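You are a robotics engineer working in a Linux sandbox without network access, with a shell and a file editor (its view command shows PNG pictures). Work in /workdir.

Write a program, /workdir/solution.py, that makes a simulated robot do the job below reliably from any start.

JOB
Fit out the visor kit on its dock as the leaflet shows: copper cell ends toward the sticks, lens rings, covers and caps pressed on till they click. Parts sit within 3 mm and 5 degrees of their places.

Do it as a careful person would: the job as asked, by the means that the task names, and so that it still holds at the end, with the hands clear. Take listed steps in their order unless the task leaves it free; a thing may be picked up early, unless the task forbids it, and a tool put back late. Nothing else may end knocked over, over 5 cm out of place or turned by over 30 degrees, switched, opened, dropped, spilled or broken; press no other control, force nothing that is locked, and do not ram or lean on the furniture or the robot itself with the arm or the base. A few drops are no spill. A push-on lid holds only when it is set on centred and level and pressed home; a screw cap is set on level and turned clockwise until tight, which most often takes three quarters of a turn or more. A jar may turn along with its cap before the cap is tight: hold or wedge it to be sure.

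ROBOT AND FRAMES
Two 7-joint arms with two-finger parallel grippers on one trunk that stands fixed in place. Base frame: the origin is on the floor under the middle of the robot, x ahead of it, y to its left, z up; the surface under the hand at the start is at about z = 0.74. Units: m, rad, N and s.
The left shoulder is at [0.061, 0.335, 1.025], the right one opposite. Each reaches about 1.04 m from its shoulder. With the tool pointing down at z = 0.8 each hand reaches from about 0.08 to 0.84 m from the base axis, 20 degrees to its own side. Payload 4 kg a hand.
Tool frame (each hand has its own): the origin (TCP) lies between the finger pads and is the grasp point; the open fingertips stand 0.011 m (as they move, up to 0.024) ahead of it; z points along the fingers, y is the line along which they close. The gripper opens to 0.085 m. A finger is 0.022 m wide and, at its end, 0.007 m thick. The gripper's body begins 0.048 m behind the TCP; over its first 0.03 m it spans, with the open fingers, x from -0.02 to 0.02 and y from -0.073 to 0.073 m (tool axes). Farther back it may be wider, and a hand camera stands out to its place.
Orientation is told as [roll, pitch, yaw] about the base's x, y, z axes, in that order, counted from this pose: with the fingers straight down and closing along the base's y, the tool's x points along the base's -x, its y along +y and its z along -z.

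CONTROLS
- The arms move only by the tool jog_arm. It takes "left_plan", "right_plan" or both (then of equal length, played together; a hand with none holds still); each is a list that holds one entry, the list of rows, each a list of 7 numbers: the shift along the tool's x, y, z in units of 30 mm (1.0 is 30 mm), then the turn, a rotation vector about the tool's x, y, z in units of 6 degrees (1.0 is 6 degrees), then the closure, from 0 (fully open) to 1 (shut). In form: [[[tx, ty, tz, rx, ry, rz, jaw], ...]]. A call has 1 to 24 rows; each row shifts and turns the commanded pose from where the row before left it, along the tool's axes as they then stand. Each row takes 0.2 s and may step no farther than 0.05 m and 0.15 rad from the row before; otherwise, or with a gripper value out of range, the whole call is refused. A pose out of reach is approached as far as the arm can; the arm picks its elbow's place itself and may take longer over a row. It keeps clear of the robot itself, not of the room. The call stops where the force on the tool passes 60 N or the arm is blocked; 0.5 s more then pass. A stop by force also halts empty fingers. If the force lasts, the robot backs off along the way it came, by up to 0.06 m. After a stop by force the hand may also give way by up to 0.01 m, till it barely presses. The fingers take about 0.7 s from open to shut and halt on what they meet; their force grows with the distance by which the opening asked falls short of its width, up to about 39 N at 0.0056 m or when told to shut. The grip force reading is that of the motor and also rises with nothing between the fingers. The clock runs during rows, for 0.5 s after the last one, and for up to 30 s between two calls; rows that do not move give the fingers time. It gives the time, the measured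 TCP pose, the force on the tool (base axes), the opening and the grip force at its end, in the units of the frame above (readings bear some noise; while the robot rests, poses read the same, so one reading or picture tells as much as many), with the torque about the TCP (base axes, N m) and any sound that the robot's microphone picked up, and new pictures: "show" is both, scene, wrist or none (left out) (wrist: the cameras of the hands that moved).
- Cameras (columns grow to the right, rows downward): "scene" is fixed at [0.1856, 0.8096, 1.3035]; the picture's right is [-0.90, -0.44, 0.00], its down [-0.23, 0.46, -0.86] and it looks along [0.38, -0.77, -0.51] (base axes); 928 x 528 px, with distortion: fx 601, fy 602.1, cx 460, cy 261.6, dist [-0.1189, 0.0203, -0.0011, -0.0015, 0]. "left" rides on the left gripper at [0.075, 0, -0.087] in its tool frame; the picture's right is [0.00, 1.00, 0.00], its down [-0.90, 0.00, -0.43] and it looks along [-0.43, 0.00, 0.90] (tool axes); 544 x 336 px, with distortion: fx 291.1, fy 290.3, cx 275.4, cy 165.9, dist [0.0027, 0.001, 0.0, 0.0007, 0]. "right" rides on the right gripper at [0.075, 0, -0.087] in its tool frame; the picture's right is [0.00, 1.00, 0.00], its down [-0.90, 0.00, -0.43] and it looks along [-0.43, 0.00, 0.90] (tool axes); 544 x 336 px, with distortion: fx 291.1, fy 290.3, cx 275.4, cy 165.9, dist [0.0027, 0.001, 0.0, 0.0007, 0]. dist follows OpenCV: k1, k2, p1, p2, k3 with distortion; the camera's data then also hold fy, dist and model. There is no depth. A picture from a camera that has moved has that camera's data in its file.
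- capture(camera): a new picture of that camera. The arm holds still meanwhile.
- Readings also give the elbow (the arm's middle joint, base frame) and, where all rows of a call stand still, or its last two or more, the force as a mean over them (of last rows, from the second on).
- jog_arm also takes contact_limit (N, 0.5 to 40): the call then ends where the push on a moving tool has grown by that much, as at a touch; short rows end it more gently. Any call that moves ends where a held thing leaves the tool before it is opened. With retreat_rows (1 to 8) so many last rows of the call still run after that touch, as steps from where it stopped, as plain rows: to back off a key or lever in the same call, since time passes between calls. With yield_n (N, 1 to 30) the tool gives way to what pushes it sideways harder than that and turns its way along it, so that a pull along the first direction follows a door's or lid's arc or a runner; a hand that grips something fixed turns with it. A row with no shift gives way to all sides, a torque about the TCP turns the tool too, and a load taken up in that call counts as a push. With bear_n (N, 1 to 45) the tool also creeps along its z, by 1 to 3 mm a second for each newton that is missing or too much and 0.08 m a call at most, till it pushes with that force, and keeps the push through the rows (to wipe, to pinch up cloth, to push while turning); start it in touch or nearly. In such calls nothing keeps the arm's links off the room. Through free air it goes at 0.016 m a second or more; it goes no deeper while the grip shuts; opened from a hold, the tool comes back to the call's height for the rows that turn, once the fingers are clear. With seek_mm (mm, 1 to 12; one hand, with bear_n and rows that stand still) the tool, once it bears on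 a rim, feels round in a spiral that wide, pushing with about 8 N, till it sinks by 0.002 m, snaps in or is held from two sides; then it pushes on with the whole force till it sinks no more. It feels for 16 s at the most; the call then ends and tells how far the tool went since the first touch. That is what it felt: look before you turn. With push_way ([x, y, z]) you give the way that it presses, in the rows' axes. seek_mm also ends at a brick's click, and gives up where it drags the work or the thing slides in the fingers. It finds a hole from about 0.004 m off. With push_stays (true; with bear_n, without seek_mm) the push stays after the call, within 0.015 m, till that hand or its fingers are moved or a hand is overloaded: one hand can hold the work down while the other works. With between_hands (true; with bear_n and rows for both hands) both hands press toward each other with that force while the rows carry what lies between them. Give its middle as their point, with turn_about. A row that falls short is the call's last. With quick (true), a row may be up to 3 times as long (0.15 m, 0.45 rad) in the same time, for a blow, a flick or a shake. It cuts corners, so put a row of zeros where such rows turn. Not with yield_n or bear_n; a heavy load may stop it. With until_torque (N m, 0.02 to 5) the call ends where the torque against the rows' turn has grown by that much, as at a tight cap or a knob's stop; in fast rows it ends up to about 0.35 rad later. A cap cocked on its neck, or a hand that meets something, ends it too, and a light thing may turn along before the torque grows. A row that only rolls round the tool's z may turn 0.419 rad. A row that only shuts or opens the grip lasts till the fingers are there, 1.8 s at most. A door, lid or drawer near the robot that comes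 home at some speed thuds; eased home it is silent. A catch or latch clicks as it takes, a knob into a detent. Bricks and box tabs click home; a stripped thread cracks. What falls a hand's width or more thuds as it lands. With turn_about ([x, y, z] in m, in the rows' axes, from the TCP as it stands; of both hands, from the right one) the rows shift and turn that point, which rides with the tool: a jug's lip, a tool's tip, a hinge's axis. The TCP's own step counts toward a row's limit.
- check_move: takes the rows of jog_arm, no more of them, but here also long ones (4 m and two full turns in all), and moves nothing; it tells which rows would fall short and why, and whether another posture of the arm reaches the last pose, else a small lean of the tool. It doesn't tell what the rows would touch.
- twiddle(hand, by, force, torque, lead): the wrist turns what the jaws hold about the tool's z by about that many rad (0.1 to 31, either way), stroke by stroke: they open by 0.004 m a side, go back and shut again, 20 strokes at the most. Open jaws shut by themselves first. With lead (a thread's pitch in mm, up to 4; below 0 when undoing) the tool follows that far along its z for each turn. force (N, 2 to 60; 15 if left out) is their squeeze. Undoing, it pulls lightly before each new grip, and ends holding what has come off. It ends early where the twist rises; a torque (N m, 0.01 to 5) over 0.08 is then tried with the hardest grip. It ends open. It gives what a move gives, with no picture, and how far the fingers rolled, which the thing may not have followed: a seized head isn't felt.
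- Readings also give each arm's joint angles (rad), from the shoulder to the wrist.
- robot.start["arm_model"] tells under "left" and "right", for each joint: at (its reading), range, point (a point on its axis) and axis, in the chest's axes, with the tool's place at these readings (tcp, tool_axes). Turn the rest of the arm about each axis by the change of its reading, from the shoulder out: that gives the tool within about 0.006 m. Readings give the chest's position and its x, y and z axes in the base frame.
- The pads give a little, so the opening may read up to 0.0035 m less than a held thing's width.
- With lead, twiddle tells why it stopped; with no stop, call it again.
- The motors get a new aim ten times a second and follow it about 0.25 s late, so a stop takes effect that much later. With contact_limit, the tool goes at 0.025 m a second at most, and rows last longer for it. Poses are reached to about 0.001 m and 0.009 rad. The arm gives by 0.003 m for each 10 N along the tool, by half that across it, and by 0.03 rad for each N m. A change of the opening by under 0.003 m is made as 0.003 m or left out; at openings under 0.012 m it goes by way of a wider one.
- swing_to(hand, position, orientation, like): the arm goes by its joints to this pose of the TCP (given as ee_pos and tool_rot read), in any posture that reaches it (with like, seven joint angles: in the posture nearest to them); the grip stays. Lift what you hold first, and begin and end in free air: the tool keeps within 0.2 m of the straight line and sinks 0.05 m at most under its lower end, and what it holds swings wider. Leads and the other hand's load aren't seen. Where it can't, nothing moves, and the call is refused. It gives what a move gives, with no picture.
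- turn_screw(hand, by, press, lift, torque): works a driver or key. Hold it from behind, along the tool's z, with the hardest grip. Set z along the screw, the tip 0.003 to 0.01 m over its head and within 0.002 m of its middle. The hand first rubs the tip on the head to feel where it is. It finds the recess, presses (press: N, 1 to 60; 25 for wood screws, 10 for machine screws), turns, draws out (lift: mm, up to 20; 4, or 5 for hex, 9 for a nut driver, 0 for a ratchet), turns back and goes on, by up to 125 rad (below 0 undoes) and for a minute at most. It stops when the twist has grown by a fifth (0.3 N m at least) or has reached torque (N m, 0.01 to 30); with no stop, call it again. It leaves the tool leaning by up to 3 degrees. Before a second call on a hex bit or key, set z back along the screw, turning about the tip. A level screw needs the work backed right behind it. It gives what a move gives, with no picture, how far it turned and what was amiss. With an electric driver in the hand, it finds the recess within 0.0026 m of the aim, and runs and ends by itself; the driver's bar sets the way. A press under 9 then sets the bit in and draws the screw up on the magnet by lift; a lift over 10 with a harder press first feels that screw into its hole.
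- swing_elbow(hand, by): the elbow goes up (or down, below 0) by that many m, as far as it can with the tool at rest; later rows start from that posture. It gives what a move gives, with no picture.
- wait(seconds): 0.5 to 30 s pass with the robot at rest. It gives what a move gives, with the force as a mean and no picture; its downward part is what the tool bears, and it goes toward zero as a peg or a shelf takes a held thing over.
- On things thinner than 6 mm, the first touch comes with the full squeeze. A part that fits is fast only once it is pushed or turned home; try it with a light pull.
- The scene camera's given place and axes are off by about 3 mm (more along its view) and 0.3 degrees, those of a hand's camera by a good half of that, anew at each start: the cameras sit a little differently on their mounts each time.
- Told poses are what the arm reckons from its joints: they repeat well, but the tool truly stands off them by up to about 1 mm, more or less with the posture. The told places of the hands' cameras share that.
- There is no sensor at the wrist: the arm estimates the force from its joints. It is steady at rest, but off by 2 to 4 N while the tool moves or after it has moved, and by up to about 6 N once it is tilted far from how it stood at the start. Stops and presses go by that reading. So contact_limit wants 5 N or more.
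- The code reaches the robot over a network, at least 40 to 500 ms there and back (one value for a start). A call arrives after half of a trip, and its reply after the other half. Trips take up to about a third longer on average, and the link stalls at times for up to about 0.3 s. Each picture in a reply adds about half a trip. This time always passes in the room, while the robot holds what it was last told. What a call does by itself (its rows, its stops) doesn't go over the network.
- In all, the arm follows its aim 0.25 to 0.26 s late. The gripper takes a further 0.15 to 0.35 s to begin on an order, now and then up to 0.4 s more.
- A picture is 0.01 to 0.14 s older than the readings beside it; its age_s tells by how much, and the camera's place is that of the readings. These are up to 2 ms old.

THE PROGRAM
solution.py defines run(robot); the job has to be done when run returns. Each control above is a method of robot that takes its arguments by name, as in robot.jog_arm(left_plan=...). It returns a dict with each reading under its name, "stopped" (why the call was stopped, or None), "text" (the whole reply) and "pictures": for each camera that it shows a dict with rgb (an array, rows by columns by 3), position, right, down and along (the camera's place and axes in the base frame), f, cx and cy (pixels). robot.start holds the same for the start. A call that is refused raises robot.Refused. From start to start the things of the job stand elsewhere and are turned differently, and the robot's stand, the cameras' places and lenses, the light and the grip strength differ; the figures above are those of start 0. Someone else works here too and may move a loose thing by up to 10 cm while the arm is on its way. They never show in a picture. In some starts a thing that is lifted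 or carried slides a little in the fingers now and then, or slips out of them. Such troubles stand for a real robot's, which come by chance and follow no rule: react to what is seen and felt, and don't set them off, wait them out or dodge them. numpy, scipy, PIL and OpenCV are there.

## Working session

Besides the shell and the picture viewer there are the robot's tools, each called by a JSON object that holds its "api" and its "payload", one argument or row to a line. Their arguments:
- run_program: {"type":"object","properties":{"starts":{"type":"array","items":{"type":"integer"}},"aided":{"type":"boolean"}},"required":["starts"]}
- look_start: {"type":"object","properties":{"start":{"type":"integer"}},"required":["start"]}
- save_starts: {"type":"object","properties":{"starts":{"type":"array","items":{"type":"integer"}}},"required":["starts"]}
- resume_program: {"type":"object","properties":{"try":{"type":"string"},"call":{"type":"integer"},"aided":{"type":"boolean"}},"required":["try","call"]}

Start 0 reads:
t: 0.0
left_ee_pos: [0.4487, 0.1008, 1.0954]
left_tool_rot: [0.0, 0.0, 0.0]
left_contact_force: [0.0, 0.0, 0.0]
left_ft_torque: [0.0, 0.0, 0.0]
left_opening: 0.0853
left_grasp_force: 0.0
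left_joint angles: [0.255, 0.365, -0.422, 1.285, 0.147, 1.524, 2.482]
left_elbow: [0.204, 0.2989, 1.4191]
right_ee_pos: [0.4568, -0.2939, 1.0714]
right_tool_rot: [0.0, 0.0, 0.0]
right_contact_force: [0.0, 0.0, 0.0]
right_ft_torque: [0.0, 0.0, 0.0]
right_opening: 0.0853
right_grasp_force: 0.0
right_joint angles: [-0.766, 0.579, -1.456, 1.508, 0.576, 1.56, 2.47]
right_elbow: [0.2139, -0.4941, 1.3799]
chest position: [-0.0002, -0.0001, 1.0249]
chest axes: [[1.0, -0.0002, 0.0], [0.0002, 1.0, 0.0], [0.0, 0.0, 1.0]]
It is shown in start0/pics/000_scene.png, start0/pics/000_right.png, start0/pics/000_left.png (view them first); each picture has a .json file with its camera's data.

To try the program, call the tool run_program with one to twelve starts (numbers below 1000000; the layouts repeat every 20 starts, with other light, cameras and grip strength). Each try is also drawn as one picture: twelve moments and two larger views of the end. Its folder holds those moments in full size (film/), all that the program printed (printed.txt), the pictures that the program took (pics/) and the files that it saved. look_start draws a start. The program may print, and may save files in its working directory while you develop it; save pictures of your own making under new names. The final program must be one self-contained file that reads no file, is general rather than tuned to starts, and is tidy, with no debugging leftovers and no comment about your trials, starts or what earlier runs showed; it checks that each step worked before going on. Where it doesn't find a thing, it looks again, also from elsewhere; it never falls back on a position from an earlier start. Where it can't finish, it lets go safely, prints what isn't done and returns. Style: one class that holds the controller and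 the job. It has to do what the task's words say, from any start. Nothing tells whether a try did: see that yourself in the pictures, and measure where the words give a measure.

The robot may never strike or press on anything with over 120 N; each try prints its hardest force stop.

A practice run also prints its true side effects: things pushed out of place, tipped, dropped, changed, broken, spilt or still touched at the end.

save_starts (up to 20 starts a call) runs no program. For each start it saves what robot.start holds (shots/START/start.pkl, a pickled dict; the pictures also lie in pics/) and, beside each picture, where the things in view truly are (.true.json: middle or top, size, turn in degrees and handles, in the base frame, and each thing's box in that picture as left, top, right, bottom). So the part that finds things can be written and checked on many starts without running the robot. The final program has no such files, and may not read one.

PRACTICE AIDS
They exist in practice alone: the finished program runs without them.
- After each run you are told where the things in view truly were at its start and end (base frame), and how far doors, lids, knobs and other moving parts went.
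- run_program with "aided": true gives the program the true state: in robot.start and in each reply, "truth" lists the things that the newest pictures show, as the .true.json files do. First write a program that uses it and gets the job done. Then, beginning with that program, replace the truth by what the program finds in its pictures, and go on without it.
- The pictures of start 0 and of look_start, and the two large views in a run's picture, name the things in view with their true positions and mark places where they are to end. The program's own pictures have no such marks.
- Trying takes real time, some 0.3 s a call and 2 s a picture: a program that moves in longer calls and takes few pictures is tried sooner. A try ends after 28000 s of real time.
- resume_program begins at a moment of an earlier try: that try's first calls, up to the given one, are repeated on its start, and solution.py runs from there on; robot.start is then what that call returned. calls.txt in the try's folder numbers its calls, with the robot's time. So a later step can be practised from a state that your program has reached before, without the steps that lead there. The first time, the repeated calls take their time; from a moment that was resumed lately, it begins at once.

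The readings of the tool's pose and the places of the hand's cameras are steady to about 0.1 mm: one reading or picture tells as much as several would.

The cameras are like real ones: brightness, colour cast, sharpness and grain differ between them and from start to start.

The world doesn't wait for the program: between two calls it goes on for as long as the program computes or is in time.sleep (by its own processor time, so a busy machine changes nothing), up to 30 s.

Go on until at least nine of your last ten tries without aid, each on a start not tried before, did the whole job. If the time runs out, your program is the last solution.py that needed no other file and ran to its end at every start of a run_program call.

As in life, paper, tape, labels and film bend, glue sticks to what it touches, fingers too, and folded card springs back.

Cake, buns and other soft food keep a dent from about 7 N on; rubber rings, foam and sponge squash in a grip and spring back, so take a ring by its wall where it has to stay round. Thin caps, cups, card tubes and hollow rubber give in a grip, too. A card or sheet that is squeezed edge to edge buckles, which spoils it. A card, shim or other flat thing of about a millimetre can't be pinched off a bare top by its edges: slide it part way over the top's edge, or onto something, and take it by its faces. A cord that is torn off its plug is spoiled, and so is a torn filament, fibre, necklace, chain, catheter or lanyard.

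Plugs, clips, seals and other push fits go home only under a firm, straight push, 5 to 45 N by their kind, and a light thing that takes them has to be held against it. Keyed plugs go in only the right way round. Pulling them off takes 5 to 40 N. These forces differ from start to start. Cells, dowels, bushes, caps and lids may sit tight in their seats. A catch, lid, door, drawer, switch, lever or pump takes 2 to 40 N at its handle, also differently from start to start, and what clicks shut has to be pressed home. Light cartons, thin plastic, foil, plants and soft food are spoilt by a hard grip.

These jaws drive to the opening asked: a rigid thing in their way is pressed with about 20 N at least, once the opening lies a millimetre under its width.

```bash
cd /workdir; ls -laR . | head -50; cat start0/pics/*.json; nproc; free -g; python3 -V; pip list 2>/dev/null
```

```text
.:
total 16
drwxr-xr-x  4 agent agent 4096 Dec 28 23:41 .
drwxr-xr-x 22 root  root  4096 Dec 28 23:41 ..
drwxr-xr-x  2 agent agent 4096 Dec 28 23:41 pics
drwxr-xr-x  3 agent agent 4096 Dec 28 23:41 start0

./pics:
total 8
drwxr-xr-x 2 agent agent 4096 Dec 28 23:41 .
drwxr-xr-x 4 agent agent 4096 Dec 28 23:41 ..

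./start0:
total 12
drwxr-xr-x 3 agent agent 4096 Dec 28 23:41 .
drwxr-xr-x 4 agent agent 4096 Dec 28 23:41 ..
drwxr-xr-x 2 agent agent 4096 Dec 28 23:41 pics

./start0/pics:
total 1236
drwxr-xr-x 2 agent agent   4096 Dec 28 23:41 .
drwxr-xr-x 3 agent agent   4096 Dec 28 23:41 ..
-rw-r--r-- 1 agent agent    265 Jan  1  1970 000_left.json
-rw-r--r-- 1 agent agent 267662 Jan  1  1970 000_left.png
-rw-r--r-- 1 agent agent    265 Jan  1  1970 000_right.json
-rw-r--r-- 1 agent agent 278944 Jan  1  1970 000_right.png
-rw-r--r-- 1 agent agent    277 Jan  1  1970 000_scene.json
-rw-r--r-- 1 agent agent 691210 Jan  1  1970 000_scene.png
{"position": [0.3727, 0.101, 1.1827], "right": [0.0009, 1.0, 0.0], "down": [0.9023, -0.0007, 0.4311], "along": [0.4311, -0.0004, -0.9023], "f": 291.1, "cx": 275.4, "cy": 165.9, "fy": 290.3, "dist": [0.0027, 0.001, 0.0, 0.0007, 0], "model": "radial", "age_s": 0.106}{"position": [0.3816, -0.294, 1.1591], "right": [-0.0007, 1.0, 0.0], "down": [0.9024, 0.0006, 0.4309], "along": [0.4309, 0.0003, -0.9024], "f": 291.1, "cx": 275.4, "cy": 165.9, "fy": 290.3, "dist": [0.0027, 0.001, 0.0, 0.0007, 0], "model": "radial", "age_s": 0.108}{"position": [0.1856, 0.8096, 1.3035], "right": [-0.8964, -0.4433, 0.0], "down": [-0.2262, 0.4575, -0.86], "along": [0.3812, -0.7709, -0.5104], "f": 601.0, "cx": 460.0, "cy": 261.6, "fy": 602.1, "dist": [-0.1189, 0.0203, -0.0011, -0.0015, 0], "model": "radial", "age_s": 0.103}2
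               total        used        free      shared  buff/cache   available
Mem:               3           0           3           0           0           3
Swap:              0           0           0
Python 3.13.15
```

View /workdir/start0/pics/000_scene.png

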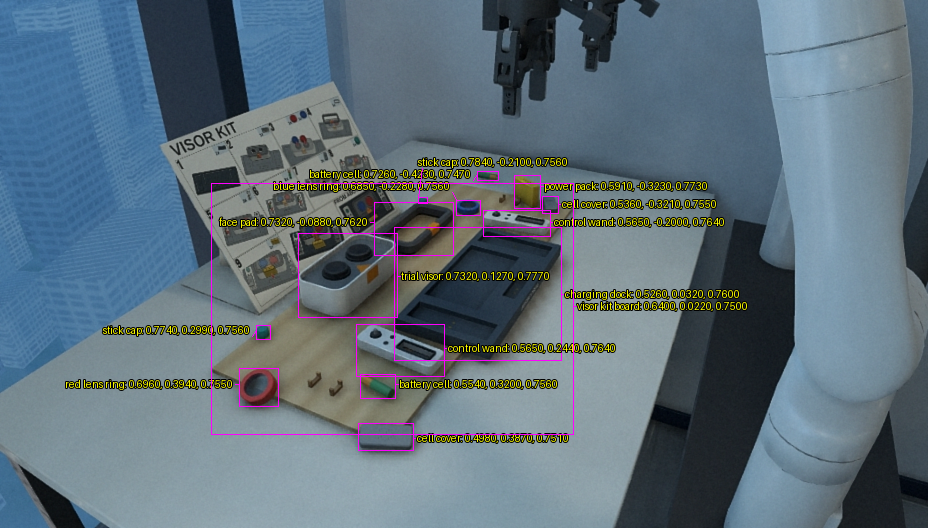

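View /workdir/start0/pics/000_left.png

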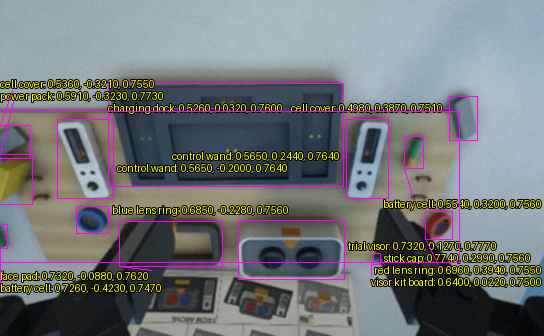

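View /workdir/start0/pics/000_right.png

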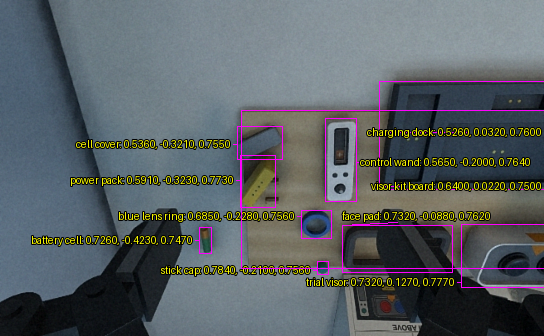

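{"api": "save_starts", "payload": {
  "starts": [0,1,2,3,4,5,6,7,8,9,10,11,12,13,14,15,16,17,18,19]
}}

```text
shots/0: start.pkl, pics/000_scene.true.json, pics/000_right.true.json, pics/000_left.true.json
shots/1: start.pkl, pics/000_scene.true.json, pics/000_right.true.json, pics/000_left.true.json
shots/2: start.pkl, pics/000_scene.true.json, pics/000_right.true.json, pics/000_left.true.json
shots/3: start.pkl, pics/000_scene.true.json, pics/000_right.true.json, pics/000_left.true.json
shots/4: start.pkl, pics/000_scene.true.json, pics/000_right.true.json, pics/000_left.true.json
shots/5: start.pkl, pics/000_scene.true.json, pics/000_right.true.json, pics/000_left.true.json
shots/6: start.pkl, pics/000_scene.true.json, pics/000_right.true.json, pics/000_left.true.json
shots/7: start.pkl, pics/000_scene.true.json, pics/000_right.true.json, pics/000_left.true.json
shots/8: start.pkl, pics/000_scene.true.json, pics/000_right.true.json, pics/000_left.true.json
shots/9: start.pkl, pics/000_scene.true.json, pics/000_right.true.json, pics/000_left.true.json
shots/10: start.pkl, pics/000_scene.true.json, pics/000_right.true.json, pics/000_left.true.json
shots/11: start.pkl, pics/000_scene.true.json, pics/000_right.true.json, pics/000_left.true.json
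shots/12: start.pkl, pics/000_scene.true.json, pics/000_right.true.json, pics/000_left.true.json
shots/13: start.pkl, pics/000_scene.true.json, pics/000_right.true.json, pics/000_left.true.json
shots/14: start.pkl, pics/000_scene.true.json, pics/000_right.true.json, pics/000_left.true.json
shots/15: start.pkl, pics/000_scene.true.json, pics/000_right.true.json, pics/000_left.true.json
shots/16: start.pkl, pics/000_scene.true.json, pics/000_right.true.json, pics/000_left.true.json
shots/17: start.pkl, pics/000_scene.true.json, pics/000_right.true.json, pics/000_left.true.json
shots/18: start.pkl, pics/000_scene.true.json, pics/000_right.true.json, pics/000_left.true.json
shots/19: start.pkl, pics/000_scene.true.json, pics/000_right.true.json, pics/000_left.true.json
```

```bash
cd /workdir; ls -R shots | head -30; cat shots/0/pics/*scene.true.json; python3 -c "
import numpy, scipy, cv2, PIL; print(numpy.__version__, scipy.__version__, cv2.__version__, PIL.__version__)
import pickle
d=pickle.load(open('shots/0/start.pkl','rb'))
for k,v in d.items():
    if k!='pictures': print(k, v)
print(d['pictures']['left'].keys())
"
```

```text
shots:
0
1
10
11
12
13
14
15
16
17
18
19
2
3
4
5
6
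7
8
9

shots/0:
pics
start.pkl

shots/0/pics:
000_left.json
000_left.png
000_left.true.json
{"time_s": 0.0, "things": [{"name": "charging dock", "centre": [0.526, 0.032, 0.76], "size": [0.33, 0.156, 0.024], "yaw": -89.0, "tilt": 1, "foot_top_z": [0.746, 0.774], "box": [394, 227, 561, 360]}, {"name": "trial visor", "centre": [0.732, 0.127, 0.777], "size": [0.176, 0.092, 0.057], "yaw": -90.0, "tilt": 0, "foot_top_z": [0.749, 0.806], "box": [298, 233, 397, 317]}, {"name": "face pad", "centre": [0.732, -0.088, 0.762], "size": [0.176, 0.092, 0.026], "yaw": -90.0, "tilt": 0, "foot_top_z": [0.749, 0.775], "box": [374, 202, 453, 255]}, {"name": "power pack", "centre": [0.591, -0.323, 0.773], "size": [0.07, 0.02, 0.048], "yaw": 146.0, "tilt": 0, "foot_top_z": [0.749, 0.797], "box": [514, 175, 540, 208]}, {"name": "control wand", "centre": [0.565, 0.244, 0.764], "size": [0.04, 0.13, 0.031], "yaw": -94.0, "tilt": 0, "foot_top_z": [0.749, 0.78], "box": [356, 324, 444, 376]}, {"name": "battery cell", "centre": [0.554, 0.32, 0.756], "size": [0.014, 0.05, 0.014], "yaw": -100.0, "tilt": 0, "foot_top_z": [0.749, 0.763], "box": [360, 374, 395, 398]}, {"name": "control wand", "centre": [0.565, -0.2, 0.764], "size": [0.04, 0.13, 0.031], "yaw": -86.0, "tilt": 0, "foot_top_z": [0.749, 0.78], "box": [483, 210, 550, 236]}, {"name": "battery cell", "centre": [0.726, -0.423, 0.747], "size": [0.014, 0.05, 0.014], "yaw": -89.0, "tilt": 128, "foot_top_z": [0.737, 0.757], "box": [477, 171, 498, 180]}, {"name": "blue lens ring", "centre": [0.685, -0.228, 0.756], "size": [0.049, 0.049, 0.014], "yaw": -90.0, "tilt": 0, "foot_top_z": [0.749, 0.762], "box": [456, 200, 480, 215]}, {"name": "cell cover", "centre": [0.498, 0.387, 0.751], "size": [0.028, 0.064, 0.012], "yaw": 115.0, "tilt": 20, "foot_top_z":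 [0.74, 0.763], "box": [358, 423, 413, 450]}, {"name": "stick cap", "centre": [0.774, 0.299, 0.756], "size": [0.019, 0.019, 0.014], "yaw": 82.0, "tilt": 0, "foot_top_z": [0.749, 0.763], "box": [256, 325, 270, 339]}, {"name": "red lens ring", "centre": [0.696, 0.394, 0.755], "size": [0.049, 0.049, 0.014], "yaw": -79.0, "tilt": 22, "foot_top_z": [0.738, 0.772], "box": [239, 368, 278, 406]}, {"name": "cell cover", "centre": [0.536, -0.321, 0.755], "size": [0.028, 0.064, 0.012], "yaw": -154.0, "tilt": 0, "foot_top_z": [0.749, 0.761], "box": [542, 196, 558, 213]}, {"name": "stick cap", "centre": [0.784, -0.21, 0.756], "size": [0.019, 0.019, 0.014], "yaw": 20.0, "tilt": 0, "foot_top_z": [0.749, 0.763], "box": [418, 197, 427, 203]}, {"name": "visor kit board", "centre": [0.64, 0.022, 0.75], "size": [0.74, 0.3, 0.021], "yaw": -90.0, "tilt": 0, "foot_top_z": [0.74, 0.761], "box": [211, 183, 573, 434]}]}2.3.5 1.16.1 4.12.0 12.3.0
stopped None
text t: 0.0
left_ee_pos: [0.4487, 0.1008, 1.0954]
left_tool_rot: [0.0, 0.0, 0.0]
left_contact_force: [0.0, 0.0, 0.0]
left_ft_torque: [0.0, 0.0, 0.0]
left_opening: 0.0853
left_grasp_force: 0.0
left_joint angles: [0.255, 0.365, -0.422, 1.285, 0.147, 1.524, 2.482]
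left_elbow: [0.204, 0.2989, 1.4191]
right_ee_pos: [0.4568, -0.2939, 1.0714]
right_tool_rot: [0.0, 0.0, 0.0]
right_contact_force: [0.0, 0.0, 0.0]
right_ft_torque: [0.0, 0.0, 0.0]
right_opening: 0.0853
right_grasp_force: 0.0
right_joint angles: [-0.766, 0.579, -1.456, 1.508, 0.576, 1.56, 2.47]
right_elbow: [0.2139, -0.4941, 1.3799]
chest position: [-0.0002, -0.0001, 1.0249]
chest axes: [[1.0, -0.0002, 0.0], [0.0002, 1.0, 0.0], [0.0, 0.0, 1.0]]
t 0.0
left_ee_pos [0.4487, 0.1008, 1.0954]
left_tool_rot [0.0, 0.0, 0.0]
left_contact_force [0.0, 0.0, 0.0]
left_ft_torque [0.0, 0.0, 0.0]
left_opening 0.0853
left_grasp_force 0.0
left_joint angles [0.255, 0.365, -0.422, 1.285, 0.147, 1.524, 2.482]
left_elbow [0.204, 0.2989, 1.4191]
right_ee_pos [0.4568, -0.2939, 1.0714]
right_tool_rot [0.0, 0.0, 0.0]
right_contact_force [0.0, 0.0, 0.0]
right_ft_torque [0.0, 0.0, 0.0]
right_opening 0.0853
right_grasp_force 0.0
right_joint angles [-0.766, 0.579, -1.456, 1.508, 0.576, 1.56, 2.47]
right_elbow [0.2139, -0.4941, 1.3799]
chest position [-0.0002, -0.0001, 1.0249]
chest axes [[1.0, -0.0002, 0.0], [0.0002, 1.0, 0.0], [0.0, 0.0, 1.0]]
arm_model {'left': {'at': [0.25482, 0.36442, -0.42254, 1.28369, 0.14731, 1.52297, 2.48221], 'range': [[-3.05433, 3.05433], [-2.19911, 2.19911], [-3.05433, 3.05433], [0.03491, 2.53073], [-3.05433, 3.05433], [-2.04204, 2.04204], [-3.05433, 3.05433]], 'point': [[0.06, 0.33, -0.1284], [0.0614, 0.3352, 0.0], [0.1355, 0.3225, 0.1966], [0.2042, 0.2986, 0.3941], [0.365, 0.166, 0.3852], [0.4485, 0.101, 0.3802], [0.4485, 0.1009, 0.2127]], 'axis': [[0.0, 0.0, -1.0], [0.2521, 0.9677, 0.0], [0.3449, -0.0898, 0.9343], [0.6007, 0.786, -0.1461], [0.7894, -0.612, -0.0472], [0.6127, 0.7903, 0.0005], [0.0009, 0.0, -1.0]], 'slides': [False, False, False, False, False, False, False],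 'tcp': [0.4486, 0.1009, 0.0707], 'tool_axes': [[-1.0, 0.0001, -0.0009], [0.0001, 1.0, 0.0], [0.0009, 0.0, -1.0]]}, 'right': {'at': [-0.76707, 0.5791, -1.45578, 1.50762, 0.57578, 1.56067, 2.46964], 'range': [[-3.05433, 3.05433], [-2.19911, 2.19911], [-3.05433, 3.05433], [0.03491, 2.53073], [-3.05433, 3.05433], [-2.04204, 2.04204], [-3.05433, 3.05433]], 'point': [[0.06, -0.33, -0.1284], [0.0563, -0.3339, 0.0], [0.1347, -0.4184, 0.1761], [0.2143, -0.4941, 0.3556], [0.374, -0.36, 0.357], [0.4567, -0.2938, 0.356], [0.4567, -0.2937, 0.1885]], 'axis': [[0.0, 0.0, 1.0], [0.694, 0.72, 0.0], [-0.3941, 0.3799, -0.8369], [-0.519, 0.6596, 0.5437], [-0.7819, -0.6233, 0.0098], [-0.6233, 0.7819, -0.0008], [-0.0007, 0.0005, 1.0]], 'slides': [False, False, False, False, False, False, False], 'tcp': [0.4568, -0.2938, 0.0465], 'tool_axes': [[-1.0, -0.001, -0.0007], [-0.001, 1.0, -0.0005], [0.0007, -0.0005, -1.0]]}}
dict_keys(['position', 'right', 'down', 'along', 'f', 'cx', 'cy', 'fy', 'dist', 'model', 'age_s', 'rgb'])
```

```bash
cd /workdir; mkdir -p v; python3 -c "
import pickle, cv2, numpy as np
d=pickle.load(open('shots/0/start.pkl','rb'))
im=d['pictures']['scene']['rgb'][:,:,::-1]
cv2.imwrite('v/a.png',cv2.resize(im[60:470,140:620],None,fx=3,fy=3,interpolation=cv2.INTER_CUBIC))
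ims=[]
for s in range(20):
    d=pickle.load(open(f'shots/{s}/start.pkl','rb'))
    ims.append(cv2.resize(d['pictures']['scene']['rgb'][:,:,::-1],(464,264),interpolation=cv2.INTER_AREA))
cv2.imwrite('v/b.png',np.vstack([np.hstack(ims[i*4:i*4+4]) for i in range(5)]))
"
```

```text
(no output)
```

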